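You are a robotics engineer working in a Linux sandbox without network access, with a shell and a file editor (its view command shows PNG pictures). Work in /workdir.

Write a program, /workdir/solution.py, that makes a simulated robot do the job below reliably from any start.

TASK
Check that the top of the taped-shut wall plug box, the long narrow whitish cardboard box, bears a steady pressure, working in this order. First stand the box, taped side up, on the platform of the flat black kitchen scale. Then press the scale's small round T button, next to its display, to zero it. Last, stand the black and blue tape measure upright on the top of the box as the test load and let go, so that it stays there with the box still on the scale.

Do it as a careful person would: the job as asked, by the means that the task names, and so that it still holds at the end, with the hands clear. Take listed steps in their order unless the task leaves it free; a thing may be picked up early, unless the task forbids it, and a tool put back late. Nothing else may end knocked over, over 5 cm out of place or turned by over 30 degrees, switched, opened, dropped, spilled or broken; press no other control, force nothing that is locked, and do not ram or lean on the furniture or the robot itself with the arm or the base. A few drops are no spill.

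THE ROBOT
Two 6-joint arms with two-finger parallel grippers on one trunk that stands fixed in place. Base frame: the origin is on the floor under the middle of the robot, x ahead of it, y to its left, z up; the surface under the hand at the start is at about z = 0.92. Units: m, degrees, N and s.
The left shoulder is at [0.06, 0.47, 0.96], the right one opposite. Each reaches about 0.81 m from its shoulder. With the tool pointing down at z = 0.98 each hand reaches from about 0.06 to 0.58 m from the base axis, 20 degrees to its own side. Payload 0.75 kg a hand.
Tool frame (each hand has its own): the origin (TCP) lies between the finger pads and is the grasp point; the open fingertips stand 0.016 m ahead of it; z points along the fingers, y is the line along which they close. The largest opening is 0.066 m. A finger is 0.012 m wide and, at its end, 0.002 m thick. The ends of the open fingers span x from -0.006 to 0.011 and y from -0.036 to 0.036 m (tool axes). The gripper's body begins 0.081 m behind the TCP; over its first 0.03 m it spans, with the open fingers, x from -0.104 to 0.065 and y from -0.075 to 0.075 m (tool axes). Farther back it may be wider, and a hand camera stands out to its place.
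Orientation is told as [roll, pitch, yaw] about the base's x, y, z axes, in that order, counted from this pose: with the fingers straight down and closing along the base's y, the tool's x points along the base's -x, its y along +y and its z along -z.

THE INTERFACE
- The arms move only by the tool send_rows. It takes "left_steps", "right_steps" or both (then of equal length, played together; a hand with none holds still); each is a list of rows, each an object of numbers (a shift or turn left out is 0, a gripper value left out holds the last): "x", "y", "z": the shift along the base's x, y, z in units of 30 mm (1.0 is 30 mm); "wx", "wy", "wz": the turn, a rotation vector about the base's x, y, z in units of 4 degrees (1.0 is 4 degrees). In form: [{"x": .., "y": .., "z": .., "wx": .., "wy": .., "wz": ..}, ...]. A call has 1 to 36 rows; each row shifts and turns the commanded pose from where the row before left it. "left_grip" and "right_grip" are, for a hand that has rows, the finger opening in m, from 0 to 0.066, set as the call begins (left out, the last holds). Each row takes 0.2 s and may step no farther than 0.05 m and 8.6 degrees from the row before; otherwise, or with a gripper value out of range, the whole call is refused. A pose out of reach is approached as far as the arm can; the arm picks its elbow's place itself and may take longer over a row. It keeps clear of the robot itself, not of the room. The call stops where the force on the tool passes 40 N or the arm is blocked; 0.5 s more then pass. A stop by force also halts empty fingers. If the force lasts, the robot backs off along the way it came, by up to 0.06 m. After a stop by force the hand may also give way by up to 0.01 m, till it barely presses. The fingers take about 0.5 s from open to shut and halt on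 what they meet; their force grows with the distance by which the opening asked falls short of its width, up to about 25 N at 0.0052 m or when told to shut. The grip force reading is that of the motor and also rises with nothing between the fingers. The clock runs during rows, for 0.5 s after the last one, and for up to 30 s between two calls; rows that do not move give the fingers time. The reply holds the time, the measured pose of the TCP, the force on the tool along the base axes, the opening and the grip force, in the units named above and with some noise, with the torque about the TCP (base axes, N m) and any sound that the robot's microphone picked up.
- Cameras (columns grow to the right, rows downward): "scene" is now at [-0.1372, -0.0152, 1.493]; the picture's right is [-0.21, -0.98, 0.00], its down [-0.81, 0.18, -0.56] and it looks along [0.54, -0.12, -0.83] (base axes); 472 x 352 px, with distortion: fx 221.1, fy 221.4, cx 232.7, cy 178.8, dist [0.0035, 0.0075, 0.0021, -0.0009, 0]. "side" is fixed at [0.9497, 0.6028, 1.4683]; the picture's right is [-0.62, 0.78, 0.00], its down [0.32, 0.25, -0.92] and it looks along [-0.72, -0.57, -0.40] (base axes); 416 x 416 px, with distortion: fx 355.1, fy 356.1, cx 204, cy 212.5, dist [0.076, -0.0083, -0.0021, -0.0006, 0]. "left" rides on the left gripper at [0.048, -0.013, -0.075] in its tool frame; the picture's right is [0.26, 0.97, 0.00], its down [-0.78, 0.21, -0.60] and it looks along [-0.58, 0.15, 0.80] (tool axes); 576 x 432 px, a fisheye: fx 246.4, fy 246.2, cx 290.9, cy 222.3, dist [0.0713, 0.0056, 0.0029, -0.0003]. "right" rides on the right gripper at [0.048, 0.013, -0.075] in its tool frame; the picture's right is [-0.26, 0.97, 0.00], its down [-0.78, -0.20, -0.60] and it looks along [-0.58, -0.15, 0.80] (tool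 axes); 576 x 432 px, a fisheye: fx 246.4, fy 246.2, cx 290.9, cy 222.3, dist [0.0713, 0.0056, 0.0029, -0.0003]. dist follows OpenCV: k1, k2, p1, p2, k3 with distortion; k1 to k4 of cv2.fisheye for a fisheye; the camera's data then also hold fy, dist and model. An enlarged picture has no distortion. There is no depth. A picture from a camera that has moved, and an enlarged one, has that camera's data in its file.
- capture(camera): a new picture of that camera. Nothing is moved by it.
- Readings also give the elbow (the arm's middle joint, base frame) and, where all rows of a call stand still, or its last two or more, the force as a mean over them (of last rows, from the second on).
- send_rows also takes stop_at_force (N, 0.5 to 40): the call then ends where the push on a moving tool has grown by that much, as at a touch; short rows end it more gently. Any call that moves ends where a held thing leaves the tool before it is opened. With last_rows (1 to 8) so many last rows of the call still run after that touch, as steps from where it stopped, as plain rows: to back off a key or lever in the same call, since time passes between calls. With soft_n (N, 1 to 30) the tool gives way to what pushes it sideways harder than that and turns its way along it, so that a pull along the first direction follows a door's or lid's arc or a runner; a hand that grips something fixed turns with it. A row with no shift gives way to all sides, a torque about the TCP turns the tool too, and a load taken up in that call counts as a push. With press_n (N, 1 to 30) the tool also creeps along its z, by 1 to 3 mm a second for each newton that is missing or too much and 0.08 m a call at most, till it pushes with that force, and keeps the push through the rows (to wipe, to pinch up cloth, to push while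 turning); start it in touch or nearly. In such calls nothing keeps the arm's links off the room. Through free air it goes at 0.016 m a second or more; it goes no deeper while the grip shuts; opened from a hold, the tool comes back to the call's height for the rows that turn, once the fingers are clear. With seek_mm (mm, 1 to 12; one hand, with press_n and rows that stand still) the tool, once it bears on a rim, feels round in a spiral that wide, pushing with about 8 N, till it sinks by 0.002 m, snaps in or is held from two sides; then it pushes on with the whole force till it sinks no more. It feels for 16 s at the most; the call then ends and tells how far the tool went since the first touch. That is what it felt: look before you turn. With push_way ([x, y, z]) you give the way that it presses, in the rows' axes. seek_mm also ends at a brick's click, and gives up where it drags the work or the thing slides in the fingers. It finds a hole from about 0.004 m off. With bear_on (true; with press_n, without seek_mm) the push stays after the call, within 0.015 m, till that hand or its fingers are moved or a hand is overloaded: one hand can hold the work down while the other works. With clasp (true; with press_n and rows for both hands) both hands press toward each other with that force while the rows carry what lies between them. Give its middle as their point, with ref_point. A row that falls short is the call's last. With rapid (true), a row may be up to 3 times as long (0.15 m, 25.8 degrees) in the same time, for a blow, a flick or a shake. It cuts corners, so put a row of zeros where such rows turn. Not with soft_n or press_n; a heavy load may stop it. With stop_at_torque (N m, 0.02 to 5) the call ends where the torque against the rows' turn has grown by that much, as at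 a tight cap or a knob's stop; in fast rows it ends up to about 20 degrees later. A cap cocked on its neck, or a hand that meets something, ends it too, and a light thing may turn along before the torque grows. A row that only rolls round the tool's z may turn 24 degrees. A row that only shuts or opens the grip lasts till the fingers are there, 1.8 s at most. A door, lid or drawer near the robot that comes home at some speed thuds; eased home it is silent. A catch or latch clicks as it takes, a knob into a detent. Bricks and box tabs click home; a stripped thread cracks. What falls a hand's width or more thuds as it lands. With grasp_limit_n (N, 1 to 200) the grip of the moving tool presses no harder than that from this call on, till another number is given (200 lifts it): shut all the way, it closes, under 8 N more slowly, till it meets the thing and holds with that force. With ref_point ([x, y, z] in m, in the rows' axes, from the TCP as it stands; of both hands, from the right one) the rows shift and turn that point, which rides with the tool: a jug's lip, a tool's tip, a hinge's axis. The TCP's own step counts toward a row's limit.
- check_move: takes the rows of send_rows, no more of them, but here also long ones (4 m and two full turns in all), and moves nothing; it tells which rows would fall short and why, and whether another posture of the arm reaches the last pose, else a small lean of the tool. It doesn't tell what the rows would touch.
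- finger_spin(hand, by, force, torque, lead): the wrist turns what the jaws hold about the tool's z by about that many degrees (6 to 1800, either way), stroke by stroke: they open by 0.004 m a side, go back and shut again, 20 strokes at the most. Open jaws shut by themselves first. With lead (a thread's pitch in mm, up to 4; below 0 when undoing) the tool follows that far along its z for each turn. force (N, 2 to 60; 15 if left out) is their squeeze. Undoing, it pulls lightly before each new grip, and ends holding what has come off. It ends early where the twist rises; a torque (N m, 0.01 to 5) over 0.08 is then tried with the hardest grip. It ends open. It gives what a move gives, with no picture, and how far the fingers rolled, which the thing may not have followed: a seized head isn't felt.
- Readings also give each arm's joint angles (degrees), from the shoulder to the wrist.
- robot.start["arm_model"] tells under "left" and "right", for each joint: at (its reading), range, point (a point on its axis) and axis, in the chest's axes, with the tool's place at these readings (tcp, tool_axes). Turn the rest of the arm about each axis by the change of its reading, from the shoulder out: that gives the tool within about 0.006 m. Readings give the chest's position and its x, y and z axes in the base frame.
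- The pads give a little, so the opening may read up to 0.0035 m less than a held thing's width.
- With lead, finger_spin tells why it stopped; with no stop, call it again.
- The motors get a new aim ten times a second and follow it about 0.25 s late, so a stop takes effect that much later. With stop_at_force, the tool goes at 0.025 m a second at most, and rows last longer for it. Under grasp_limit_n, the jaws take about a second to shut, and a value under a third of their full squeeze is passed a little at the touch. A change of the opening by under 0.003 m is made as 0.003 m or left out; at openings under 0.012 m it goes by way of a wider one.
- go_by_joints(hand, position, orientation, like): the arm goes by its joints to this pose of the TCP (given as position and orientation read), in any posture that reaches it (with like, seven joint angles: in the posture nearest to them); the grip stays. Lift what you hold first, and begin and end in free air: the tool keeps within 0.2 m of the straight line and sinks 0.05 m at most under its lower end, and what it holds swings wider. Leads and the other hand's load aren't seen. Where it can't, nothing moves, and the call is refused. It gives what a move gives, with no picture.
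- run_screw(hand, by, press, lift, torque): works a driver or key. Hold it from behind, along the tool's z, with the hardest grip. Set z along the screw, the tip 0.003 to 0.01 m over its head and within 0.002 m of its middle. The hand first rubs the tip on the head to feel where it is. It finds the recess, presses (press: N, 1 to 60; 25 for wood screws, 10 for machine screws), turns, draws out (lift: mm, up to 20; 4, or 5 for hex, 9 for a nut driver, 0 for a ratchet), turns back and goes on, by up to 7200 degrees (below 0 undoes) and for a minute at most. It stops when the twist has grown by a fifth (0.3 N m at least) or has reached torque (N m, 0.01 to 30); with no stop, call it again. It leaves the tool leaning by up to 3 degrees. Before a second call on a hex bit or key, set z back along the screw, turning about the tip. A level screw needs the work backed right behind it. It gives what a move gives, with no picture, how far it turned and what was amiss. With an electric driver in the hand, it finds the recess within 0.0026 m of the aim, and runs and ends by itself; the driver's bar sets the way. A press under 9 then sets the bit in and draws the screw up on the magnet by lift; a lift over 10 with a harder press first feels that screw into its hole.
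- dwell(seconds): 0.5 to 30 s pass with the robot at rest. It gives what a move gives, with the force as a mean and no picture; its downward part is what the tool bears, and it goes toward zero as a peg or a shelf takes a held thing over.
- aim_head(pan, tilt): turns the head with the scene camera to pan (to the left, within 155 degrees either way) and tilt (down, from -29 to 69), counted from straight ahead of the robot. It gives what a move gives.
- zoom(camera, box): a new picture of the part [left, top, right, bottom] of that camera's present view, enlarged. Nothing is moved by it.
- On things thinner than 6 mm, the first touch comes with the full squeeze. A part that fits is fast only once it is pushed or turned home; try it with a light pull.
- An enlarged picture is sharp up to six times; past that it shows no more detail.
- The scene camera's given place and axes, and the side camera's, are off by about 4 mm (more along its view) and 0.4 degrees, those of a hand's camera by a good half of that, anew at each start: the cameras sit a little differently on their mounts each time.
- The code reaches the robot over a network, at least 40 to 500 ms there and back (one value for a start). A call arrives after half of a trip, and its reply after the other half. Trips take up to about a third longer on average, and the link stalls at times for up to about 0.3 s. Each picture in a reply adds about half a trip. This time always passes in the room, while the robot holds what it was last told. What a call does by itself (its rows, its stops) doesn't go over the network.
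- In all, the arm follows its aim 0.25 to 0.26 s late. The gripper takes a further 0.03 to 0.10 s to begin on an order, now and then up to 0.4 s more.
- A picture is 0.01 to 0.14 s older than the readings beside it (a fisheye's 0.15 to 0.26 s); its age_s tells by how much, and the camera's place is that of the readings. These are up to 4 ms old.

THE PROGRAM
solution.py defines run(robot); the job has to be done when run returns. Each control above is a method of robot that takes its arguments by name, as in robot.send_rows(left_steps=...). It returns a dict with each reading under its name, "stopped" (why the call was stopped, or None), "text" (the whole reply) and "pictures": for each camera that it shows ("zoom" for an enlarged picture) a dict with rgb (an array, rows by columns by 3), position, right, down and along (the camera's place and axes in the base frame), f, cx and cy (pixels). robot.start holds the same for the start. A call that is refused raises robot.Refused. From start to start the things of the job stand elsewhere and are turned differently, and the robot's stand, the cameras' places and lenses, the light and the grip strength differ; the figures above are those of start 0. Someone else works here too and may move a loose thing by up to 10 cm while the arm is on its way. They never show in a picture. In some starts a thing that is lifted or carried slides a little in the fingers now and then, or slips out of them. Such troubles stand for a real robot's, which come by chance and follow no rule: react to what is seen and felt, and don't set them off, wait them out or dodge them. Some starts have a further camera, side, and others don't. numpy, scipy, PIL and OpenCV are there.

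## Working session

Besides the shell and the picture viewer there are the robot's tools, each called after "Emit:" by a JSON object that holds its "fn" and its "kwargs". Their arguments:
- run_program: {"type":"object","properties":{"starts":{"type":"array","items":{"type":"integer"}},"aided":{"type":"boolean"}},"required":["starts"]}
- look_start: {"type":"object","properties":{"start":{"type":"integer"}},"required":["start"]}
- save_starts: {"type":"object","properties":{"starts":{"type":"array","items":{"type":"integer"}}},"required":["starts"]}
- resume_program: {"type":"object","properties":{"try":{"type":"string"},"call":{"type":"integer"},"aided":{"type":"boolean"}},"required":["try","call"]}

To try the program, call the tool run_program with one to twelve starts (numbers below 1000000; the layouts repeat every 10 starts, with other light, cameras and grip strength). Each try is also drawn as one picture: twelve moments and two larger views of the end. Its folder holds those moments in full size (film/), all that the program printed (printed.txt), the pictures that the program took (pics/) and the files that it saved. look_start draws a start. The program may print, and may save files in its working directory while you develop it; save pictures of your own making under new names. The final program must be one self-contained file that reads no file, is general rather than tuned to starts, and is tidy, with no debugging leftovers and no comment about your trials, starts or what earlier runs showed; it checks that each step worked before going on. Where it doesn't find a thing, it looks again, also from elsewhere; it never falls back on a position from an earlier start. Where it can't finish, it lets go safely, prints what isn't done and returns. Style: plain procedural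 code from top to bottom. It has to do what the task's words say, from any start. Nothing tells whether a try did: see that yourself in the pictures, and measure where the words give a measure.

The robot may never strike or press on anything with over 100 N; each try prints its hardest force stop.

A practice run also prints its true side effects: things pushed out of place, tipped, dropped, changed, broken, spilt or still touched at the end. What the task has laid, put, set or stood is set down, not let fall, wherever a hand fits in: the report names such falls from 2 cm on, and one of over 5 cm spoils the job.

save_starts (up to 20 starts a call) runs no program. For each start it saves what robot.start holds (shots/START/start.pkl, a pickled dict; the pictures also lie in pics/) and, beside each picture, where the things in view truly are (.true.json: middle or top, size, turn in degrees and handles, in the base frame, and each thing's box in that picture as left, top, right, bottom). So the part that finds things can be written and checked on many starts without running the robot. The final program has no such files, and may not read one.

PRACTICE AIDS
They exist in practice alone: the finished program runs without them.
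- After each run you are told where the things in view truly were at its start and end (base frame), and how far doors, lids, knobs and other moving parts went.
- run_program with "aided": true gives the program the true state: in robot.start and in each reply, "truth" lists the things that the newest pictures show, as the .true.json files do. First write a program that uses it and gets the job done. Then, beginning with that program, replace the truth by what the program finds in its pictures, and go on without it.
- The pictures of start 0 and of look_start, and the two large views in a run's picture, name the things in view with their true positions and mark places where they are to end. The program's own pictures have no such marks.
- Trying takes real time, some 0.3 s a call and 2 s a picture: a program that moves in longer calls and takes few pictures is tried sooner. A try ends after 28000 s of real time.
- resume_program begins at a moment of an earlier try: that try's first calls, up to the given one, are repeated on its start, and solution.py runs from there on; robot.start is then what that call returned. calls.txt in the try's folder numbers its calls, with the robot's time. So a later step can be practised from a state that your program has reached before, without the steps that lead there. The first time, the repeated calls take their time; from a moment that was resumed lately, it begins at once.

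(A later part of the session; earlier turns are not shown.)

```bash
cd /workdir && cat src/job.py
```

```text
# The job

STEPS = ("standing the box on the scale", "zeroing the scale", "standing the tape measure on the box")
WIDTH = {"box": (0.054, 0.063), "tape": (0.029, 0.044), "lying": (0.052, 0.0657)}
LOOKS = {"box": ((0.055, 0.11), (0.03, 0.075), (0.012, 0.05)),
         "tape": ((0.05, 0.09), (0.03, 0.05), (0.02, 0.035)),
         "lying": ((0.05, 0.09), (0.03, 0.06), (0.015, 0.04))}
SQUEEZE = {"box": 16, "tape": 24, "lying": 24}
FINGERTIP = np.array([0.0083, 0.0, 0.0175])
WIDE, NARROW = spread_of(0.014, 0.012, 3, 3), spread_of(0.003, 0.003, 1, 1)
IN_FINGERS = np.r_[0.012, 0.012, 0.012, np.radians([2, 6, 3])]


def holding(hand, kind):
    return WIDTH[kind][0] < state["reply"][hand + "_grip_width"] < WIDTH[kind][1]


def shift_hand(robot, hand, by, step=0.012):
    return play(robot, hand, line(state[hand], (state[hand][0] + by, state[hand][1]), step))


def withdraw(robot, hand):
    """Open the fingers, draw them clear and take the arm out of the view."""
    grip(robot, hand, 0.066)
    shift_hand(robot, hand, 0.08 * UP - 0.04 * np.cross(state[hand][1][:, 1], UP))
    park(robot, hand)


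def take(robot, hand, kind, pose, hold):
    """Home in on the thing with the hand's camera and grip it; gives the hold as it came out, or None."""
    play(robot, hand, swing(hand, state[hand], standoff(pose, hold, 0.04, 0.15)))
    looks = LOOKS[kind]
    for count, (back, up) in enumerate(looks + looks[-1:] * 5):
        nudge(robot, hand, standoff(pose, hold, back, up))
        pose = seen_from_hand(robot, hand, kind, pose, NARROW if count else WIDE)
        if pose is None:
            return None
        goal = standoff(pose, hold, back, up)
        aside = (goal[0] - read_pose(hand)[0]) @ goal[1][:, 1]
        dev("off", (standoff(pose, hold, back, up)[0] - read_pose(hand)[0]) @ pose[1] * 1e3)  #DEV
        if count >= len(looks) - 1 and abs(aside) < (0.0012 if kind == "box" else 0.003):
            break
    for share in (0.8, 0.62, 0.42, 0.2, 0, 0):
        goal = standoff(pose, hold, share * back, share * up)
        for _ in range(2):
            nudge(robot, hand, goal)
            dev("in", (goal[0] - read_pose(hand)[0]) @ pose[1] * 1e3, true(kind))  #DEV
            if read_pose(hand)[0][2] - goal[0][2] < 0.008:
                break
        else:
            return None
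    if kind == "lying":
        hold = hold[0] - 0.025 * UP, hold[1]
        settle(robot, hand, chained(pose, hold))
    else:
        p, R = read_pose(hand)
        hold = (p - pose[0]) @ pose[1] * [1, 0, 1], turn("z", -yaw_of(pose)) @ R
    grip(robot, hand, 0.0, 7, grasp_limit_n=SQUEEZE[kind])
    dev("grip", state["reply"][hand + "_grip_width"], state["reply"][hand + "_grasp_force"], hold, true(kind))  #DEV
    return hold if holding(hand, kind) else None


def held_box(robot, hand, hold):
    """Where the scene camera sees the box in the fingers, about which it may have swung down, or None."""
    p, R = read_pose(hand)
    p = p - state["bias"]
    pic, fits = close_up(robot, chained((p, R), inverse(hold))[0], 0.17), []
    for droop in (0, 14, 28, 42):
        guess = chained((p, R @ turn("y", droop)), inverse(hold))
        gripper = (placed((p, R), GRIPPER) - guess[0]) @ guess[1]
        pose, share = fit_box(in_frame(pic, guess), ORIGIN, IN_FINGERS, gripper)
        fits.append((share - 0.004 * droop, share, chained(guess, pose)))
        if share > 0.8:
            break
    _, share, pose = max(fits, key=lambda fit: fit[0])
    dev("held", pose, [round(float(f[1]), 2) for f in fits], true("box"))  #DEV
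    keep("held", pic, (p, R), hold, pose, share)  #DEV
    return pose if share > 0.65 else None


def level_box(robot, hand, hold):
    """Look at the held box; if it hangs, rock it level on its low edge and lift it again. True if it hung."""
    limit, lag = 10, read_pose(hand)[0][2] - state[hand][0][2]
    for count in range(12):
        box = held_box(robot, hand, hold)
        if box is None:
            break
        grasp, far = chained(box, hold)[0], -np.sign(hold[0][0])
        edge = placed(box, BOX[None] * [far / 2, 0, -0.5])[0]
        droop = -np.degrees(np.arcsin(far * box[1][2, 0]))
        state["bias"] = read_pose(hand)[0] - grasp
        state["sag"] = max(grasp[2] - edge[2] - hold[0][2] - BOX[2] / 2, 0)
        if droop < limit or read_pose(hand)[0][2] - state[hand][0][2] > lag + 0.025:
            break
        limit = 4
        arc = spin(-far * np.radians(min(droop, 8)) * box[1][:, 1])
        if not shift_hand(robot, hand, edge + arc @ (grasp - edge) - grasp, 0.006) or not holding(hand, "box"):
            break
    if count:
        shift_hand(robot, hand, 0.035 * UP, 0.008)
    return count > 0


def carry(robot, hand, kind, hold, pose):
    """Bring the held thing to the pose; false if it doesn't get there in the fingers.

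    The bias is how far the hand's readings lie from the scene camera's view, the sag how low the box's end hangs."""
    p, R = chained(pose, hold)
    for _ in range(4):
        if not holding(hand, kind):
            break
        arrived = settle(robot, hand, (p + state["bias"] + state["sag"] * UP, R))
        dev("carried", read_pose(hand), state["reply"][hand + "_grip_width"], true(kind))  #DEV
        hung = kind == "box" and holding(hand, kind) and level_box(robot, hand, hold)
        if arrived and not hung:
            return holding(hand, kind)
    return False


def scale_in_place(robot, scale):
    seen = None if read_display(robot, scale) else find(robot, scale_guesses, check_scale)
    return seen is None or np.linalg.norm((seen[0] - scale[0])[:2]) < 0.015


def aim_at_box(robot, hand, hold, box):
    """Correct the aim by where the hand's camera sees the box past the tape measure; false if the box has gone."""
    tape = placed(chained(read_pose(hand), inverse(hold)), 1.15 * CORNERS * TAPE_HALF)
    seen = seen_from_hand(robot, hand, "box", (box[0] + state["bias"], box[1]), WIDE, tape)
    if seen:
        state["bias"] = seen[0] - box[0] + (seen[1][:, 2] - UP) * (BOX[2] / 2 + TAPE_HALF[2])
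        return True
    seen = find(robot, box_guesses, check_box, box)
    return seen is None or np.linalg.norm((seen[0] - box[0])[:2]) < 0.015


def set_down(robot, hand, scale):
    """Lower in small steps till the scale shows a load or the hand sinks no more."""
    watch = scale is not None and read_display(robot, scale) == "zero"
    heights, patience = [read_pose(hand)[0][2]], 6 if watch else 4
    while len(heights) < 50 and shift_hand(robot, hand, -0.004 * UP):
        heights.append(read_pose(hand)[0][2])
        dev("down", heights[-1], true("box"), true("tape"))  #DEV
        if watch and read_display(robot, scale) == "load":
            shift_hand(robot, hand, -(0.008 + state["sag"]) * UP, 0.004)
            break
        if len(heights) > patience and heights[-1 - patience] - heights[-1] < 0.006:
            break


def move(robot, kind, start, plan, scale, box):
    """Take the box or the tape measure along the planned route and stand it down; put it back if the way fails."""
    hand, hold, (lifted, entry, hover), goal = plan
    dev("plan", kind, hand, hold, goal)  #DEV
    staging = goal[0][2] < BENCH + HALF[kind][2] + 0.005
    legs = 5 if kind == "box" and not staging else 1
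    route = [lifted] + [(p, goal[1]) for p in np.linspace(entry[0], hover[0], legs + 1)]
    hold = take(robot, hand, kind, start, hold)
    if hold:
        state["bias"], state["sag"] = read_pose(hand)[0] - chained(start, hold)[0], 0.0
        for count, pose in enumerate(route):
            going = carry(robot, hand, kind, hold, pose)
            if going and not staging and kind == "box" and count > 0:
                going = scale_in_place(robot, scale)
            if going and not staging and kind == "tape" and count == 1:
                going = aim_at_box(robot, hand, hold, box)
            if not going:
                goal, staging = start, True
                for pose in route[:min(count, 2)][::-1]:
                    carry(robot, hand, kind, hold, pose)
                break
        carry(robot, hand, kind, hold, raised(goal, 0.015))
        if holding(hand, kind):
            set_down(robot, hand, None if staging else scale)
    withdraw(robot, hand)
    dev("left", true(kind))  #DEV


def press_button(robot, scale, box, depth):
    """Home in on the T button, press it with the shut fingertips and let go; false if it wasn't reached."""
    hand, holds = "right", []
    for azimuth, tilt in product((20, 30, 40), range(15, 51, 5)):
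        R = tool_axes(azimuth, tilt)
        hold = BUTTON - 0.002 * heading(azimuth) - R @ FINGERTIP, R
        near = 0.025 - gap(placed(chained(scale, hold), GRIPPER[2:]), "box", box)
        effort = max(strain(hand, standoff(scale, hold, 0, 0.02)), 0.7)
        holds.append((effort + 30 * max(near, 0) + 0.003 * azimuth, hold))
    hold = min(holds, key=lambda option: option[0])[1]
    dev("button hold", hold)  #DEV
    play(robot, hand, swing(hand, state[hand], standoff(scale, hold, 0.05, 0.14)))
    for count, (back, up) in enumerate(((0.04, 0.09), (0.02, 0.05), (0, 0.02), (0, 0.012), (0, 0.006))):
        nudge(robot, hand, standoff(scale, hold, back, up))
        scale = seen_from_hand(robot, hand, "scale", scale, NARROW if count else WIDE)
        if scale is None:
            break
        dev("off", (standoff(scale, hold, back, up)[0] - read_pose(hand)[0]) * 1e3)  #DEV
        if count == 1:
            grip(robot, hand, 0.0)
    else:
        nudge(robot, hand, standoff(scale, hold, 0, 0.002))
        shift_hand(robot, hand, -depth * UP, 0.004)
        dev("press", (read_pose(hand)[0] - chained(scale, hold)[0]) * 1e3, true("scale"))  #DEV
        shift_hand(robot, hand, (depth + 0.04) * UP)
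    withdraw(robot, hand)
    return scale is not None


def stands_on(thing, support, reach):
    return np.abs((thing[0] - support[0]) @ support[1])[:2].max() < reach


def work(robot):
    """Look afresh each round and do the first step that is still open; gives why it can't finish, or None."""
    scale = box = tape = None
    presses, zeroed = 0, False
    for _ in range(16):
        if scale is None or read_display(robot, scale) is None:
            scale = find(robot, scale_guesses, check_scale) or (scale and (check_panel(robot, scale) or scale))
        if scale is None:
            return "the scale wasn't found"
        scale = level(scale, BENCH + SCALE_HEIGHT)
        box = find(robot, box_guesses, check_box, box)
        tape = find(robot, tape_guesses, check_tape, tape)
        shown = read_display(robot, scale)
        dev("ROUND", shown, true("box"), true("tape"))  #DEV
        if box is None or tape is None:
            return "the " + ("standing box" if box is None else "tape measure") + " wasn't found"
        pan = chained(scale, (PAN, ORIGIN[1]))
        box = level(box, BENCH + BOX[2] / 2 + SCALE_HEIGHT * stands_on(box, pan, 0.07))
        loaded, standing = tape[0][2] > box[0][2] + 0.04, tape[1][2, 2] > 0.9
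        if standing:
            tape = level(tape, TAPE_HALF[2] + (box[0][2] + BOX[2] / 2 if loaded else BENCH))
        zeroed = zeroed or (presses > 0 and shown == "zero")
        if not stands_on(box, pan, 0.045 if zeroed else 0.03) or gap(placed(scale, BUTTON[None]), "box", box) < 0.02:
            presses, zeroed, state["done"] = 0, False, 0
            plan = None if loaded else plan_move("box", box, scale, [("tape", tape)])
            if plan is None:
                return "no hand can take the box there"
            move(robot, "box", box, plan, scale, None)
            box = plan[3]
        elif not zeroed:
            state["done"] = 1
            presses += press_button(robot, scale, box, 0.016 + 0.008 * min(presses, 4))
        elif not (loaded and standing):
            state["done"], others = 2, [] if loaded else [("box", box)]
            plan = plan_move("tape", tape, box, others) if standing else plan_righting(tape, others)
            if plan is None:
                return "no hand can take the tape measure there"
            move(robot, "tape" if standing else "lying", tape, plan, scale, box)
            tape = plan[3] if standing else None
        else:
            return None if shown == "load" else "the scale doesn't show the test load"
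    return "the step kept failing"


def run(robot):
    state.clear()
    state.update(reply=robot.start, sag=0.0, done=0)
    try:
        for hand in SIDE:
            state[hand] = read_pose(hand)
            park(robot, hand)
        problem = work(robot)
    except robot.Refused as refusal:
        problem = f"a call was refused ({refusal})"
        for hand in SIDE:
            state[hand] = read_pose(hand)
            if any(holding(hand, kind) for kind in WIDTH):
                set_down(robot, hand, None)
            withdraw(robot, hand)
    if problem:
        print(f"Not done: {', '.join(STEPS[state['done']:])}; {problem}.")
    else:
        print("Done: the tape measure stands on the box on the zeroed scale.")
```

```bash
cd /workdir && cat src/plan.py; cat src/lay.py
```

```text
# Planning a move

# The kinds of things moved are the "box", the standing "tape" measure and, after a fall, the "lying" one.
TAPE_HALF = np.array([0.036, 0.020, 0.0335])
HALF = {"box": BOX / 2, "tape": TAPE_HALF, "lying": TAPE_HALF}
GRASP = {"box": [-0.032, 0.0, 0.023], "tape": [-0.004, 0.0, 0.010], "lying": [-0.002, 0.0, 0.030]}
TILTS = {"box": range(25, 56, 5), "tape": range(25, 61, 5), "lying": (-80, -60, -52, -44, -36, 36, 44, 52, 60, 80)}
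CLEARANCE = {"box": 0.025, "tape": 0.025, "lying": 0.005}
GRIPPER = np.array([[0, 0.036, 0.016], [0, -0.036, 0.016], [0.065, 0, -0.085], [0, 0.08, -0.085], [0, -0.08, -0.085],
                    [-0.104, 0, -0.09], [0.04, 0, -0.14], [0.04, 0, -0.2]])
CORNERS = np.mgrid[-1:2, -1:2:2, -1:2:2].reshape(3, -1).T
HOVER = {"box": 0.03, "tape": 0.04, "lying": 0.03}


def strain(hand, pose):
    """How near the pose is to the arm's limits; over 1 is out of bounds."""
    (_, upper, _, roll, bend, twist), reach = joints_for(hand, *pose)
    return max((reach - 0.5) / 0.085, (0.3 - reach) / 0.1, (40 - bend) / 28, (bend - 90) / 28,
               (abs(roll) - 100) / 60, (abs(twist) - 100) / 60, (upper - 110) / 40, 0)


def level(pose, height):
    return upright(*pose[0][:2], height, yaw_of(pose))


def gap(points, kind, pose):
    """The least distance from the points to a thing."""
    return np.linalg.norm(np.maximum(np.abs((points - pose[0]) @ pose[1]) - HALF[kind], 0), axis=1).min()


def standoff(thing, hold, back, up):
    """The tool's pose behind and above its place on the thing."""
    p, R = chained(thing, hold)
    return p - back * np.cross(R[:, 1], UP) + up * UP, R


def hold_on(kind, end, tilt):
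    """The tool's pose in the thing's frame. Lying, the tape measure fits in the fingers only across its round top."""
    if kind == "lying":
        R = tool_axes(end + 90, tilt)
        return GRASP[kind] - R @ [0.003, 0.0, 0.0175], R
    return turn("z", end) @ GRASP[kind], tool_axes(end, tilt)


def best_plan(kind, start, landings, others):
    """The hand, hold and route that take the thing to one of the landings with the least strain, or None.

    A landing is the thing's axes there when held from behind, its middle, and the point it is brought in from."""
    plans = []
    for hand, end, tilt, lift in product(SIDE, (0, 180), TILTS[kind], (0.04, 0.095)):
        hold = hold_on(kind, end, tilt)
        reaching = [standoff(start, hold, back, up) for back, up in ((0.04, 0.13), (0.02, 0.06), (0, 0))]
        for axes, middle, entry in landings:
            goal = middle, axes @ turn("z", end)
            height = max(middle[2] + HOVER[kind], start[0][2] + lift)
            route = [raised(start, lift), (np.r_[entry[:2], height], goal[1]), raised(goal, HOVER[kind])]
            worst = max(strain(hand, pose) for pose in reaching + [chained(route[-1], hold)])
            if worst < 1:
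                way = route[:1] + line(*route[:2], 0.05)
                worst = max([worst] + [strain(hand, chained(pose, hold)) for pose in way + line(*route[1:], 0.05)])
                tools = reaching + [chained(pose, hold) for pose in way]
                swept = np.concatenate([placed(pose, GRIPPER) for pose in tools]
                                       + [placed(pose, CORNERS * HALF[kind]) for pose in way])
                lowest = min(placed(pose, GRIPPER[2:])[:, 2].min() for pose in tools) - BENCH
                if worst < 1 and lowest > 0.022 and all(gap(swept, *other) > CLEARANCE[kind] for other in others):
                    plans.append((max(worst, 0.6) + 0.016 * abs(tilt) + 8 * lift, hand, hold, route, goal))
    return min(plans, key=lambda plan: plan[0])[1:] if plans else None


def landings_on_scale(scale, short):
    """Across the platform, so that the display and the button stay free."""
    middle = chained(scale, (PAN + BOX[2] / 2 * UP - [0.4 * short, 0, 0], ORIGIN[1]))[0]
    azimuths = yaw_of(scale) + np.array([-75, -70, -60, -50, 75, 85, 95])
    return [(turn("z", a), middle - 0.013 * heading(a), middle - 0.22 * heading(a) - 0.03 * scale[1][:, 0])
            for a in azimuths]


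def landings_on_box(box, short):
    middle = box[0] + (BOX[2] / 2 + TAPE_HALF[2]) * UP - short * np.sign(box[1][0, 0]) * box[1][:, 0]
    front = -np.sign(box[1][0, 1]) * box[1][:, 1]
    return [(turn("z", a), middle, middle - 0.08 * heading(a) + 0.10 * front) for a in range(-90, 91, 10)]


def plan_righting(tape, others):
    """A plan that stands the lying tape measure on a free spot, or else first turns its top toward the robot."""
    stood = [turn("z", yaw) for yaw in range(0, 360, 30)]
    turned = [turn("z", top) @ turn("y", 90) @ turn("z", side) for top in (150, 180, 210) for side in (-90, 90)]
    plan = None
    for options, height in ((stood, TAPE_HALF[2]), (turned, TAPE_HALF[1])):
        for y in sorted(np.arange(-0.24, 0.17, 0.08), key=lambda y: abs(y - tape[0][1])):
            spot = np.array([0.325, y, BENCH + height])
            plan = plan or best_plan("lying", tape, [(axes, spot, spot) for axes in options], others)
    return plan


def plan_move(kind, start, support, others):
    """A plan to the support's middle, or a little short of it, if need be by way of a free spot on the bench."""
    plan = None
    for short in (0.0, 0.035):
        landings = (landings_on_scale if kind == "box" else landings_on_box)(support, short)
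        plan = plan or best_plan(kind, start, landings, others)
        for y, azimuth in product((0.0, 0.08, -0.08), (0, 30, -30)):
            spot = upright(0.335 - HALF[kind][0] / 4, y, BENCH + HALF[kind][2], azimuth)
            if not plan and best_plan(kind, spot, landings, others):
                stops = [(turn("z", a), spot[0], spot[0]) for a in (azimuth, azimuth + 180)]
                plan = best_plan(kind, start, stops, others)
    return plan


def work(robot):
    """Practice only: lay the tape measure on its side, then try to stand it up again."""
    tape = level(find(robot, tape_guesses, check_tape), BENCH + TAPE_HALF[2])
    box = level(find(robot, box_guesses, check_box), BENCH + 0.045)
    rng = np.random.default_rng(int(abs(tape[0][0]) * 1e7))
    plan = None
    while plan is None:
        spot = np.array([rng.uniform(0.3, 0.41), rng.uniform(-0.3, -0.05), BENCH + 0.042])
        plan = best_plan("tape", tape, [(turn("z", rng.uniform(-120, 120)) @ turn("x", rng.choice([-42, 42])), spot, spot)], [("box", box)])
    hand, hold, route, goal = plan
    hold = take(robot, hand, "tape", tape, hold)
    state["bias"] = read_pose(hand)[0] - chained(tape, hold)[0]
    for pose in route + [goal]:
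        carry(robot, hand, "tape", hold, pose)
    withdraw(robot, hand)
    for _ in range(4):
        tape = find(robot, tape_guesses, check_tape)
        dev("ROUND", "x", tape, true("tape"))
        if tape is None or tape[1][2, 2] > 0.9:
            return None if tape else "lost"
        plan = plan_righting(tape, [("box", box)])
        if plan is None:
            return "no plan"
        move(robot, "lying", tape, plan, None, box)
    return "still lying"
```

```bash
cd /workdir && for s in 1 3 9; do echo == $s; cut -c1-260 runs/017_start$s/log.txt | grep -v '^in \|^off\|^down' | head -60; done
```

```text
== 1
[5 10.3] tape <[0.4107, -0.2631, 0.9667] [0.4, 0.0, 105.1]> 0.967
[7 10.3] box <[0.3781, 0.3142, 0.9656] [-0.5, 0.4, 164.3]> 1
[11 23.9] fingers right [-0.4, -0.6, -2.8] 0.7658
[11 23.9] hand sees tape <[0.4154, -0.2647, 0.9481] [1.1, 0.7, 103.8]> 0.914 TRUE [0.419, -0.259, 0.953] yaw 104.0 tilt 1 z [0.92, 0.987]
[11 23.9] off [-4.9, -0.1, -3.0]
[14 28.7] fingers right [-0.5, -0.8, -3.2] 0.7748
[14 28.7] hand sees tape <[0.4162, -0.264, 0.9503] [1.3, 0.6, 103.9]> 0.9092 TRUE [0.419, -0.259, 0.953] yaw 104.0 tilt 1 z [0.92, 0.987]
[14 28.7] off [1.2, -2.5, -2.0]
[17 33.5] fingers right [-0.6, -0.9, -3.4] 0.7928
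[17 33.5] hand sees tape <[0.416, -0.2621, 0.9504] [1.7, 0.6, 104.1]> 0.9245 TRUE [0.419, -0.259, 0.953] yaw 104.0 tilt 1 z [0.92, 0.987]
[17 33.5] off [2.8, -1.2, -2.0]
[18 36.6] in [0.1, -0.8, 0.6] TRUE [0.419, -0.259, 0.953] yaw 104.0 tilt 1 z [0.92, 0.987]
[19 37.5] in [1.0, 1.1, -1.5] TRUE [0.419, -0.259, 0.953] yaw 104.0 tilt 1 z [0.92, 0.987]
[20 38.3] in [-1.0, 1.0, -0.2] TRUE [0.419, -0.259, 0.953] yaw 104.0 tilt 1 z [0.92, 0.987]
[21 39.1] in [0.3, -0.7, 0.4] TRUE [0.419, -0.259, 0.953] yaw 104.0 tilt 1 z [0.92, 0.987]
[22 40.0] in [0.0, -0.4, 1.0] TRUE [0.419, -0.259, 0.953] yaw 104.0 tilt 1 z [0.92, 0.987]
[23 40.8] in [-0.2, -0.4, 1.8] TRUE [0.419, -0.259, 0.953] yaw 104.0 tilt 1 z [0.92, 0.987]
[24 44.1] grip 0.0315 19.6 <[-0.0038, 0.0, 0.0082] [177.6, 24.4, 178.9]> TRUE [0.418, -0.259, 0.953] yaw 103.0 tilt 1 z [0.92, 0.987]
[26 46.8] carried <[0.4168, -0.2659, 0.9924] [176.7, 24.2, -76.3]> 0.0315 TRUE [0.417, -0.259, 0.989] yaw 105.0 tilt 1 z [0.955, 1.023]
[29 61.3] carried <[0.3176, -0.2266, 1.0021] [-136.9, 18.4, -173.7]> 0.0315 TRUE [0.314, -0.232, 0.989] yaw -11.0 tilt 39 z [0.949, 1.028]
[31 63.0] carried <[0.3174, -0.2297, 0.9997] [-137.2, 18.2, -173.2]> 0.0315 TRUE [0.314, -0.235, 0.987] yaw -11.0 tilt 39 z [0.947, 1.026]
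[33 65.5] carried <[0.3182, -0.2322, 0.9691] [-137.7, 19.3, -173.7]> 0.0319 TRUE [0.314, -0.237, 0.956] yaw -8.0 tilt 38 z [0.92, 0.993]
[38 74.0] tape <[0.3183, -0.2361, 0.9541] [-0.6, 0.2, -135.6]> 0.72
[38 74.0] lying <[0.3114, -0.2246, 0.9383] [62.6, -9.5, -138.4]> 0.6318
[39 74.0] tape <[0.3167, -0.2236, 0.96] [0.9, 0.6, 61.6]> 0.7415
[39 74.0] lying <[0.3028, -0.216, 0.9431] [-89.8, 0.8, 4.5]> 0.9922
[39 74.0] ROUND x <[0.3028, -0.216, 0.9431] [-89.8, 0.8, 4.5]> TRUE [0.307, -0.212, 0.936] yaw 4.0 tilt 90 z [0.92, 0.952]
[39 74.0] plan lying right <[-0.002, -0.0167, 0.036] [180.0, 80.0, -90.0]> <[0.325, -0.24, 0.9535] [0.0, 0.0, 0.0]>
[43 100.8] fingers right [-0.6, -0.9, -3.4] 0.7928
[43 100.8] hand sees lying <[0.3153, -0.2197, 0.9361] [-92.2, -0.7, 3.4]> 0.9654 TRUE [0.307, -0.212, 0.936] yaw 4.0 tilt 90 z [0.92, 0.952]
[43 100.8] off [10.4, 0.3, -6.5]
[46 107.0] fingers right [-0.5, -0.5, -3.5] 0.7973
[46 107.0] hand sees lying <[0.3155, -0.2183, 0.9363] [-92.5, -0.5, 3.4]> 0.9915 TRUE [0.307, -0.212, 0.936] yaw 4.0 tilt 90 z [0.92, 0.952]
[46 107.0] off [1.5, 10.7, 4.2]
[49 112.7] fingers right [-0.4, -0.6, -3.6] 0.8108
[49 112.7] hand sees lying <[0.3151, -0.2165, 0.9382] [-92.7, -0.4, 3.5]> 0.996 TRUE [0.307, -0.212, 0.936] yaw 4.0 tilt 90 z [0.92, 0.952]
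[49 112.7] off [0.6, -4.8, 4.9]
[50 116.3] in [0.4, -0.1, 1.3] TRUE [0.307, -0.212, 0.936] yaw 4.0 tilt 90 z [0.92, 0.952]
[51 117.2] in [-0.7, 2.5, -2.4] TRUE [0.307, -0.212, 0.936] yaw 4.0 tilt 90 z [0.92, 0.952]
[52 118.2] in [-1.7, 1.8, -1.6] TRUE [0.307, -0.212, 0.936] yaw 4.0 tilt 90 z [0.92, 0.952]
[53 119.2] in [-0.4, 0.5, 0.7] TRUE [0.307, -0.212, 0.936] yaw 4.0 tilt 90 z [0.92, 0.952]
[54 120.1] in [-0.1, -0.5, -0.4] TRUE [0.307, -0.212, 0.936] yaw 4.0 tilt 90 z [0.92, 0.952]
[55 120.9] in [0.7, -1.3, -0.5] TRUE [0.307, -0.212, 0.936] yaw 4.0 tilt 90 z [0.92, 0.952]
[58 125.5] grip 0.065 21.9 <[-0.002, -0.0167, 0.011] [180.0, 80.0, -90.0]> TRUE [0.308, -0.222, 0.936] yaw 0.0 tilt 90 z [0.92, 0.952]
[60 128.0] carried <[0.3132, -0.2063, 0.9941] [179.0, -9.8, -85.1]> 0.065 TRUE [0.309, -0.221, 0.976] yaw 2.0 tilt 87 z [0.957, 0.994]
[63 139.3] carried <[0.3333, -0.2568, 0.9882] [176.2, 80.3, -94.0]> 0.065 TRUE [0.344, -0.245, 0.971] yaw -5.0 tilt 2 z [0.936, 1.006]
[64 140.2] carried <[0.3335, -0.2575, 0.9877] [176.9, 80.0, -93.1]> 0.065 TRUE [0.344, -0.246, 0.971] yaw -5.0 tilt 2 z [0.936, 1.006]
[65 141.2] carried <[0.3348, -0.2574, 0.9758] [-179.1, 79.9, -88.6]> 0.065 TRUE [0.346, -0.246, 0.958] yaw -4.0 tilt 1 z [0.923, 0.992]
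[66 142.1] down 0.9726 TRUE [0.379, 0.318, 0.965] yaw -15.0 tilt 0 z [0.92, 1.01] TRUE [0.347, -0.246, 0.955] yaw -4.0 tilt 1 z [0.92, 0.989]
[67 142.9] down 0.9716 TRUE [0.379, 0.318, 0.965] yaw -15.0 tilt 0 z [0.92, 1.01] TRUE [0.348, -0.246, 0.954] yaw -4.0 tilt 1 z [0.92, 0.988]
[68 143.8] down 0.9713 TRUE [0.379, 0.318, 0.965] yaw -15.0 tilt 0 z [0.92, 1.01] TRUE [0.349, -0.246, 0.953] yaw -4.0 tilt 0 z [0.92, 0.987]
[69 144.6] down 0.9715 TRUE [0.379, 0.318, 0.965] yaw -15.0 tilt 0 z [0.92, 1.01] TRUE [0.35, -0.245, 0.953] yaw -5.0 tilt 0 z [0.92, 0.987]
[72 156.6] left TRUE [0.349, -0.252, 0.953] yaw -4.0 tilt 1 z [0.92, 0.987]
[74 156.6] tape <[0.3462, -0.2603, 0.9615] [0.1, -0.1, -5.1]> 0.9653
[74 156.6] ROUND x <[0.3462, -0.2603, 0.9615] [0.1, -0.1, -5.1]> TRUE [0.349, -0.252, 0.953] yaw -4.0 tilt 1 z [0.92, 0.987]
== 3
[5 11.4] tape <[0.3159, -0.2237, 0.9574] [0.5, 0.1, -36.0]> 0.9533
[7 11.4] box <[0.4519, 0.1571, 0.9539] [-0.6, 0.0, 174.6]> 0.8167
[11 23.4] fingers right [-0.4, 0.1, 0.7] 0.7207
[11 23.4] hand sees tape <[0.328, -0.2443, 0.9557] [-0.1, 0.3, -37.2]> 0.9047 TRUE [0.325, -0.235, 0.953] yaw -38.0 tilt 1 z [0.92, 0.987]
[11 23.4] off [22.8, -9.1, 0.9]
[14 28.8] fingers right [-0.3, 0.4, 1.1] 0.7523
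[14 28.8] hand sees tape <[0.3286, -0.2439, 0.9553] [-0.5, 0.4, -37.7]> 0.9126 TRUE [0.325, -0.235, 0.953] yaw -38.0 tilt 1 z [0.92, 0.987]
[14 28.8] off [3.1, -0.7, 6.8]
[17 33.7] fingers right [-0.5, 0.4, 1.2] 0.7703
[17 33.7] hand sees tape <[0.3289, -0.244, 0.9552] [-0.7, 0.6, -37.8]> 0.9201 TRUE [0.325, -0.235, 0.953] yaw -38.0 tilt 1 z [0.92, 0.987]
[17 33.7] off [0.2, 1.7, -0.3]
[18 36.5] in [-0.1, 0.0, -6.2] TRUE [0.325, -0.235, 0.953] yaw -38.0 tilt 1 z [0.92, 0.987]
[19 37.5] in [-0.3, 1.0, -4.0] TRUE [0.325, -0.235, 0.953] yaw -38.0 tilt 1 z [0.92, 0.987]
[20 38.5] in [-0.4, -0.2, 0.9] TRUE [0.325, -0.235, 0.953] yaw -38.0 tilt 1 z [0.92, 0.987]
[21 39.3] in [0.9, 0.1, -1.0] TRUE [0.325, -0.235, 0.953] yaw -38.0 tilt 1 z [0.92, 0.987]
[22 40.1] in [-0.6, 0.5, 0.2] TRUE [0.325, -0.235, 0.953] yaw -38.0 tilt 1 z [0.92, 0.987]
[23 40.9] in [-0.6, -0.2, 1.7] TRUE [0.325, -0.235, 0.953] yaw -38.0 tilt 1 z [0.92, 0.987]
[24 43.9] grip 0.0317 21.4 <[-0.0034, 0.0, 0.0083] [-179.3, 24.4, -179.9]> TRUE [0.324, -0.236, 0.954] yaw -38.0 tilt 1 z [0.92, 0.987]
[26 46.6] carried <[0.3259, -0.2418, 1.0024] [-179.0, 24.2, 144.4]> 0.0317 TRUE [0.324, -0.236, 0.993] yaw -36.0 tilt 1 z [0.959, 1.027]
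[29 59.7] carried <[0.3588, -0.0745, 1.0152] [-134.8, 18.8, -98.0]> 0.0317 TRUE [0.361, -0.07, 1.006] yaw 65.0 tilt 41 z [0.968, 1.043]
[30 60.5] carried <[0.3581, -0.0763, 1.0094] [-134.3, 18.0, -98.0]> 0.0317 TRUE [0.36, -0.071, 1.0] yaw 65.0 tilt 42 z [0.963, 1.037]
[31 61.9] carried <[0.3573, -0.0782, 0.9696] [-134.6, 17.5, -98.4]> 0.0317 TRUE [0.358, -0.073, 0.959] yaw 65.0 tilt 42 z [0.922, 0.996]
[36 73.2] tape <[0.3127, -0.0599, 0.9631] [-0.6, 0.1, 177.2]> 0.5753
[36 73.2] lying <[0.3292, -0.0632, 0.9434] [-85.8, -0.3, 77.5]> 0.9866
[36 73.2] ROUND x <[0.3292, -0.0632, 0.9434] [-85.8, -0.3, 77.5]> TRUE [0.346, -0.074, 0.936] yaw 77.0 tilt 90 z [0.92, 0.952]
[36 73.2] plan lying right <[-0.002, -0.0127, 0.0424] [-180.0, -36.0, 90.0]> <[0.325, -0.08, 0.9535] [0.0, 0.0, -120.0]>
[40 94.7] fingers right [-0.6, 0.1, 1.9] 0.7928
[40 94.7] hand sees lying <[0.3432, -0.0853, 0.9373] [-87.1, 1.9, 76.8]> 0.9849 TRUE [0.346, -0.074, 0.936] yaw 77.0 tilt 90 z [0.92, 0.952]
[40 94.7] off [-17.9, 10.3, -17.8]
[43 100.7] fingers right [-0.8, 0.2, 1.9] 0.7973
[43 100.7] hand sees lying <[0.3472, -0.0836, 0.9351] [-87.3, 2.6, 76.7]> 0.9643 TRUE [0.346, -0.074, 0.936] yaw 77.0 tilt 90 z [0.92, 0.952]
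[43 100.7] off [1.8, -8.1, -6.1]
[46 106.1] fingers right [-0.8, 0.2, 1.9] 0.7973
[46 106.1] hand sees lying <[0.3472, -0.0835, 0.9352] [-87.6, 3.0, 76.6]> 0.9626 TRUE [0.346, -0.074, 0.936] yaw 77.0 tilt 90 z [0.92, 0.952]
[46 106.1] off [0.7, 5.8, 0.4]
[47 110.0] in [0.5, 5.5, -1.5] TRUE [0.346, -0.074, 0.936] yaw 77.0 tilt 90 z [0.92, 0.952]
[48 111.0] in [0.5, -0.0, 0.2] TRUE [0.346, -0.074, 0.936] yaw 77.0 tilt 90 z [0.92, 0.952]
[49 111.8] in [0.0, -0.0, -0.1] TRUE [0.346, -0.074, 0.936] yaw 77.0 tilt 90 z [0.92, 0.952]
[50 112.6] in [0.2, -0.5, -0.3] TRUE [0.346, -0.074, 0.936] yaw 77.0 tilt 90 z [0.92, 0.952]
[51 113.5] in [0.1, 0.9, 0.6] TRUE [0.346, -0.074, 0.936] yaw 77.0 tilt 90 z [0.92, 0.952]
[52 114.3] in [-0.1, -0.5, 0.7] TRUE [0.346, -0.074, 0.936] yaw 77.0 tilt 90 z [0.92, 0.952]
[54 119.3] grip 0 0.4 <[-0.002, -0.0127, 0.0174] [-180.0, -36.0, 90.0]> TRUE [0.368, -0.085, 0.936] yaw 85.0 tilt 90 z [0.92, 0.952]
[57 131.0] left TRUE [0.368, -0.085, 0.936] yaw 85.0 tilt 90 z [0.92, 0.952]
[59 131.0] tape <[0.3313, -0.0719, 0.9645] [-0.4, 0.1, -178.6]> 0.6018
[59 131.0] lying <[0.3501, -0.0751, 0.9436] [-85.9, 0.0, 84.6]> 0.9873
[59 131.0] ROUND x <[0.3501, -0.0751, 0.9436] [-85.9, 0.0, 84.6]> TRUE [0.368, -0.085, 0.936] yaw 85.0 tilt 90 z [0.92, 0.952]
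[59 131.0] plan lying right <[-0.002, -0.0127, 0.0424] [-180.0, -36.0, 90.0]> <[0.325, -0.08, 0.9535] [0.0, 0.0, -120.0]>
[63 147.1] fingers right [-0.8, 0.2, 1.9] 0.7973
[63 147.1] hand sees lying <[0.3669, -0.0984, 0.936] [-86.6, 2.9, 84.2]> 0.979 TRUE [0.368, -0.085, 0.936] yaw 85.0 tilt 90 z [0.92, 0.952]
[63 147.1] off [-21.0, 10.7, -18.6]
[66 152.4] fingers right [-0.8, 0.2, 1.9] 0.7973
[66 152.4] hand sees lying <[0.3689, -0.0975, 0.9339] [-85.8, 3.4, 84.0]> 0.9358 TRUE [0.368, -0.085, 0.936] yaw 85.0 tilt 90 z [0.92, 0.952]
[66 152.4] off [-0.1, 2.1, -4.3]
[69 157.8] fingers right [-0.8, 0.2, 1.9] 0.7973
[69 157.8] hand sees lying <[0.371, -0.0969, 0.9324] [-84.5, 3.3, 83.7]> 0.9304 TRUE [0.368, -0.085, 0.936] yaw 85.0 tilt 90 z [0.92, 0.952]
[69 157.8] off [2.2, -0.9, -1.8]
[70 161.4] in [3.4, -1.9, -0.3] TRUE [0.368, -0.085, 0.936] yaw 85.0 tilt 90 z [0.92, 0.952]
[71 162.2] in [-1.3, 0.3, 0.0] TRUE [0.368, -0.085, 0.936] yaw 85.0 tilt 90 z [0.92, 0.952]
[72 163.1] in [-1.7, 3.1, -0.2] TRUE [0.368, -0.085, 0.936] yaw 85.0 tilt 90 z [0.92, 0.952]
[73 164.1] in [-0.0, 0.4, 1.4] TRUE [0.368, -0.085, 0.936] yaw 85.0 tilt 90 z [0.92, 0.952]
== 9
[5 11.8] tape <[0.3578, -0.2792, 0.9556] [0.3, 0.0, -40.0]> 0.9751
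[7 11.8] box <[0.3072, 0.2317, 0.9632] [-0.2, -0.4, 70.5]> 0.825
[11 29.7] fingers right [1.1, -2.8, -3.5] 0.7027
[11 29.7] hand sees tape <[0.3542, -0.2824, 0.9578] [2.3, -1.1, -38.3]> 0.942 TRUE [0.358, -0.282, 0.953] yaw -40.0 tilt 1 z [0.92, 0.987]
[11 29.7] off [1.3, -6.6, 1.3]
[14 35.9] fingers right [1.2, -3.2, -3.8] 0.7252
[14 35.9] hand sees tape <[0.3571, -0.2838, 0.9583] [1.5, -1.4, -37.8]> 0.9421 TRUE [0.358, -0.282, 0.953] yaw -40.0 tilt 1 z [0.92, 0.987]
[14 35.9] off [1.0, 2.2, 11.2]
[17 41.4] fingers right [1.3, -2.9, -3.7] 0.7613
[17 41.4] hand sees tape <[0.3583, -0.2838, 0.9584] [1.7, -1.4, -38.2]> 0.9568 TRUE [0.358, -0.282, 0.953] yaw -40.0 tilt 1 z [0.92, 0.987]
[17 41.4] off [0.8, -0.2, 0.1]
[18 45.1] in [0.7, -0.2, -0.9] TRUE [0.358, -0.282, 0.953] yaw -40.0 tilt 1 z [0.92, 0.987]
[19 46.3] in [-0.8, 1.2, 0.4] TRUE [0.358, -0.282, 0.953] yaw -40.0 tilt 1 z [0.92, 0.987]
[20 47.6] in [-0.2, 0.4, 0.1] TRUE [0.358, -0.282, 0.953] yaw -40.0 tilt 1 z [0.92, 0.987]
[21 48.8] in [-0.1, 0.4, 0.1] TRUE [0.358, -0.282, 0.953] yaw -40.0 tilt 1 z [0.92, 0.987]
[22 50.0] in [0.1, 0.5, -2.4] TRUE [0.358, -0.282, 0.953] yaw -40.0 tilt 1 z [0.92, 0.987]
[23 51.2] in [0.2, 0.2, -2.0] TRUE [0.358, -0.282, 0.953] yaw -40.0 tilt 1 z [0.92, 0.987]
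[24 54.6] grip 0.032 22 <[0.0038, -0.0, 0.012] [-177.9, 23.6, 0.8]> TRUE [0.357, -0.283, 0.953] yaw -41.0 tilt 0 z [0.92, 0.987]
[26 58.1] carried <[0.3593, -0.286, 1.0101] [-178.2, 23.6, -39.3]> 0.032 TRUE [0.357, -0.282, 0.993] yaw -43.0 tilt 0 z [0.959, 1.027]
[28 65.1] carried <[0.3281, -0.2376, 1.0174] [-132.9, 16.5, -44.1]> 0.032 TRUE [0.331, -0.229, 1.009] yaw -61.0 tilt 44 z [0.973, 1.045]
[29 66.3] carried <[0.327, -0.2394, 1.0168] [-133.4, 17.0, -43.9]> 0.032 TRUE [0.33, -0.231, 1.008] yaw -61.0 tilt 44 z [0.971, 1.045]
[31 69.3] carried <[0.3292, -0.2386, 0.9745] [-133.6, 16.7, -44.3]> 0.032 TRUE [0.331, -0.231, 0.964] yaw -61.0 tilt 43 z [0.928, 1.001]
[36 82.5] tape <[0.3159, -0.2504, 0.959] [-0.8, 0.3, -120.4]> 0.7123
[36 82.5] lying <[0.3013, -0.241, 0.943] [90.6, 2.2, -56.8]> 0.9638
[36 82.5] ROUND x <[0.3013, -0.241, 0.943] [90.6, 2.2, -56.8]> TRUE [0.309, -0.246, 0.936] yaw -57.0 tilt 90 z [0.92, 0.952]
[36 82.5] plan lying right <[-0.002, 0.0156, 0.0384] [-180.0, -52.0, -90.0]> <[0.325, -0.24, 0.9535] [0.0, 0.0, 30.0]>
[40 100.3] fingers right [1.3, -2.9, -3.7] 0.7613
[40 100.3] hand sees lying <[0.3075, -0.2593, 0.921] [85.0, 1.6, -53.6]> 0.9417 TRUE [0.309, -0.246, 0.936] yaw -57.0 tilt 90 z [0.92, 0.952]
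[40 100.3] off [23.4, -17.4, 2.1]
[43 108.0] fingers right [1.3, -2.9, -3.7] 0.7613
[43 108.0] hand sees lying <[0.3057, -0.2536, 0.9239] [85.0, 1.2, -53.6]> 0.9677 TRUE [0.309, -0.246, 0.936] yaw -57.0 tilt 90 z [0.92, 0.952]
[43 108.0] off [-6.0, -1.0, -3.7]
[46 115.0] fingers right [1.3, -2.9, -3.7] 0.7613
[46 115.0] hand sees lying <[0.3083, -0.255, 0.9254] [84.8, 1.0, -53.5]> 0.9559 TRUE [0.309, -0.246, 0.936] yaw -57.0 tilt 90 z [0.92, 0.952]
[46 115.0] off [2.8, 3.3, -0.9]
[47 119.1] in [0.7, -3.0, -0.2] TRUE [0.309, -0.246, 0.936] yaw -57.0 tilt 90 z [0.92, 0.952]
[48 120.7] in [-0.9, 0.7, -0.0] TRUE [0.309, -0.246, 0.936] yaw -57.0 tilt 90 z [0.92, 0.952]
[49 121.8] in [-0.1, -0.4, -0.1] TRUE [0.309, -0.246, 0.936] yaw -57.0 tilt 90 z [0.92, 0.952]
[50 123.3] in [0.4, 0.3, -0.2] TRUE [0.309, -0.246, 0.936] yaw -57.0 tilt 90 z [0.92, 0.952]
[51 124.6] in [0.1, 0.5, -0.7] TRUE [0.309, -0.246, 0.936] yaw -57.0 tilt 90 z [0.92, 0.952]
[52 125.8] in [0.8, 1.0, 1.1] TRUE [0.309, -0.246, 0.936] yaw -57.0 tilt 90 z [0.92, 0.952]
[55 131.2] grip 0.0651 20.3 <[-0.002, 0.0156, 0.0134] [-180.0, -52.0, -90.0]> TRUE [0.311, -0.24, 0.936] yaw -55.0 tilt 90 z [0.92, 0.952]
[57 134.8] carried <[0.2993, -0.2605, 0.981] [177.4, 38.7, -148.5]> 0.0651 TRUE [0.313, -0.239, 0.979] yaw -58.0 tilt 96 z [0.959, 1.0]
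[60 150.3] carried <[0.3246, -0.2399, 0.9831] [-179.9, -51.8, -59.9]> 0.0651 TRUE [0.331, -0.234, 0.963] yaw 33.0 tilt 6 z [0.926, 1.001]
[61 151.6] carried <[0.3242, -0.2409, 0.9792] [179.9, -52.3, -60.0]> 0.0651 TRUE [0.33, -0.235, 0.959] yaw 32.0 tilt 6 z [0.922, 0.997]
[63 154.8] carried <[0.3279, -0.2411, 0.972] [-179.8, -52.5, -58.9]> 0.0659 TRUE [0.334, -0.235, 0.954] yaw 33.0 tilt 2 z [0.92, 0.989]
[66 166.6] left TRUE [0.281, -0.529, 1.164] yaw -100.0 tilt 64 z [1.135, 1.193]
[68 166.6] tape <[0.7108, -0.319, 0.9683] [-0.6, 0.2, 81.4]> 0.5987
[68 166.6] lying <[0.6906, -0.3217, 0.9615] [-94.3, -1.4, 24.1]> 0.6534
[69 166.6] tape <[0.6927, -0.3173, 0.9619] [0.5, 0.6, -141.0]> 0.5196
[69 166.6] lying <[0.7002, -0.344, 0.9508] [-90.7, 5.4, 18.7]> 0.7276
[70 166.6] tape <[0.6972, -0.3458, 0.9567] [-0.0, 0.2, 165.2]> 0.5626
[70 166.6] lying <[0.7044, -0.3517, 0.9478] [-93.6, 6.5, 13.4]> 0.7571
[71 166.6] tape <[0.6968, -0.2819, 0.9578] [-0.1, 0.0, 150.9]> 0.6157
[71 166.6] lying <[0.6948, -0.3005, 0.9499] [-96.7, -2.5, -115.9]> 0.8196
[72 166.6] tape <[0.7016, -0.2002, 0.9604] [0.1, 0.5, 163.4]> 0.5904
[72 166.6] lying <[0.6985, -0.2143, 0.9591] [90.6, 3.0, 82.1]> 0.6979
[75 213.5] tape <[0.6681, -0.3314, 0.9715] [-0.3, 0.6, 161.1]> 0.5673
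[75 213.5] lying <[0.6767, -0.3377, 0.9697] [-85.5, -9.7, -83.5]> 0.8219
[76 213.5] tape <[0.6751, -0.2911, 0.9626] [0.2, -0.3, 168.6]> 0.6131
```

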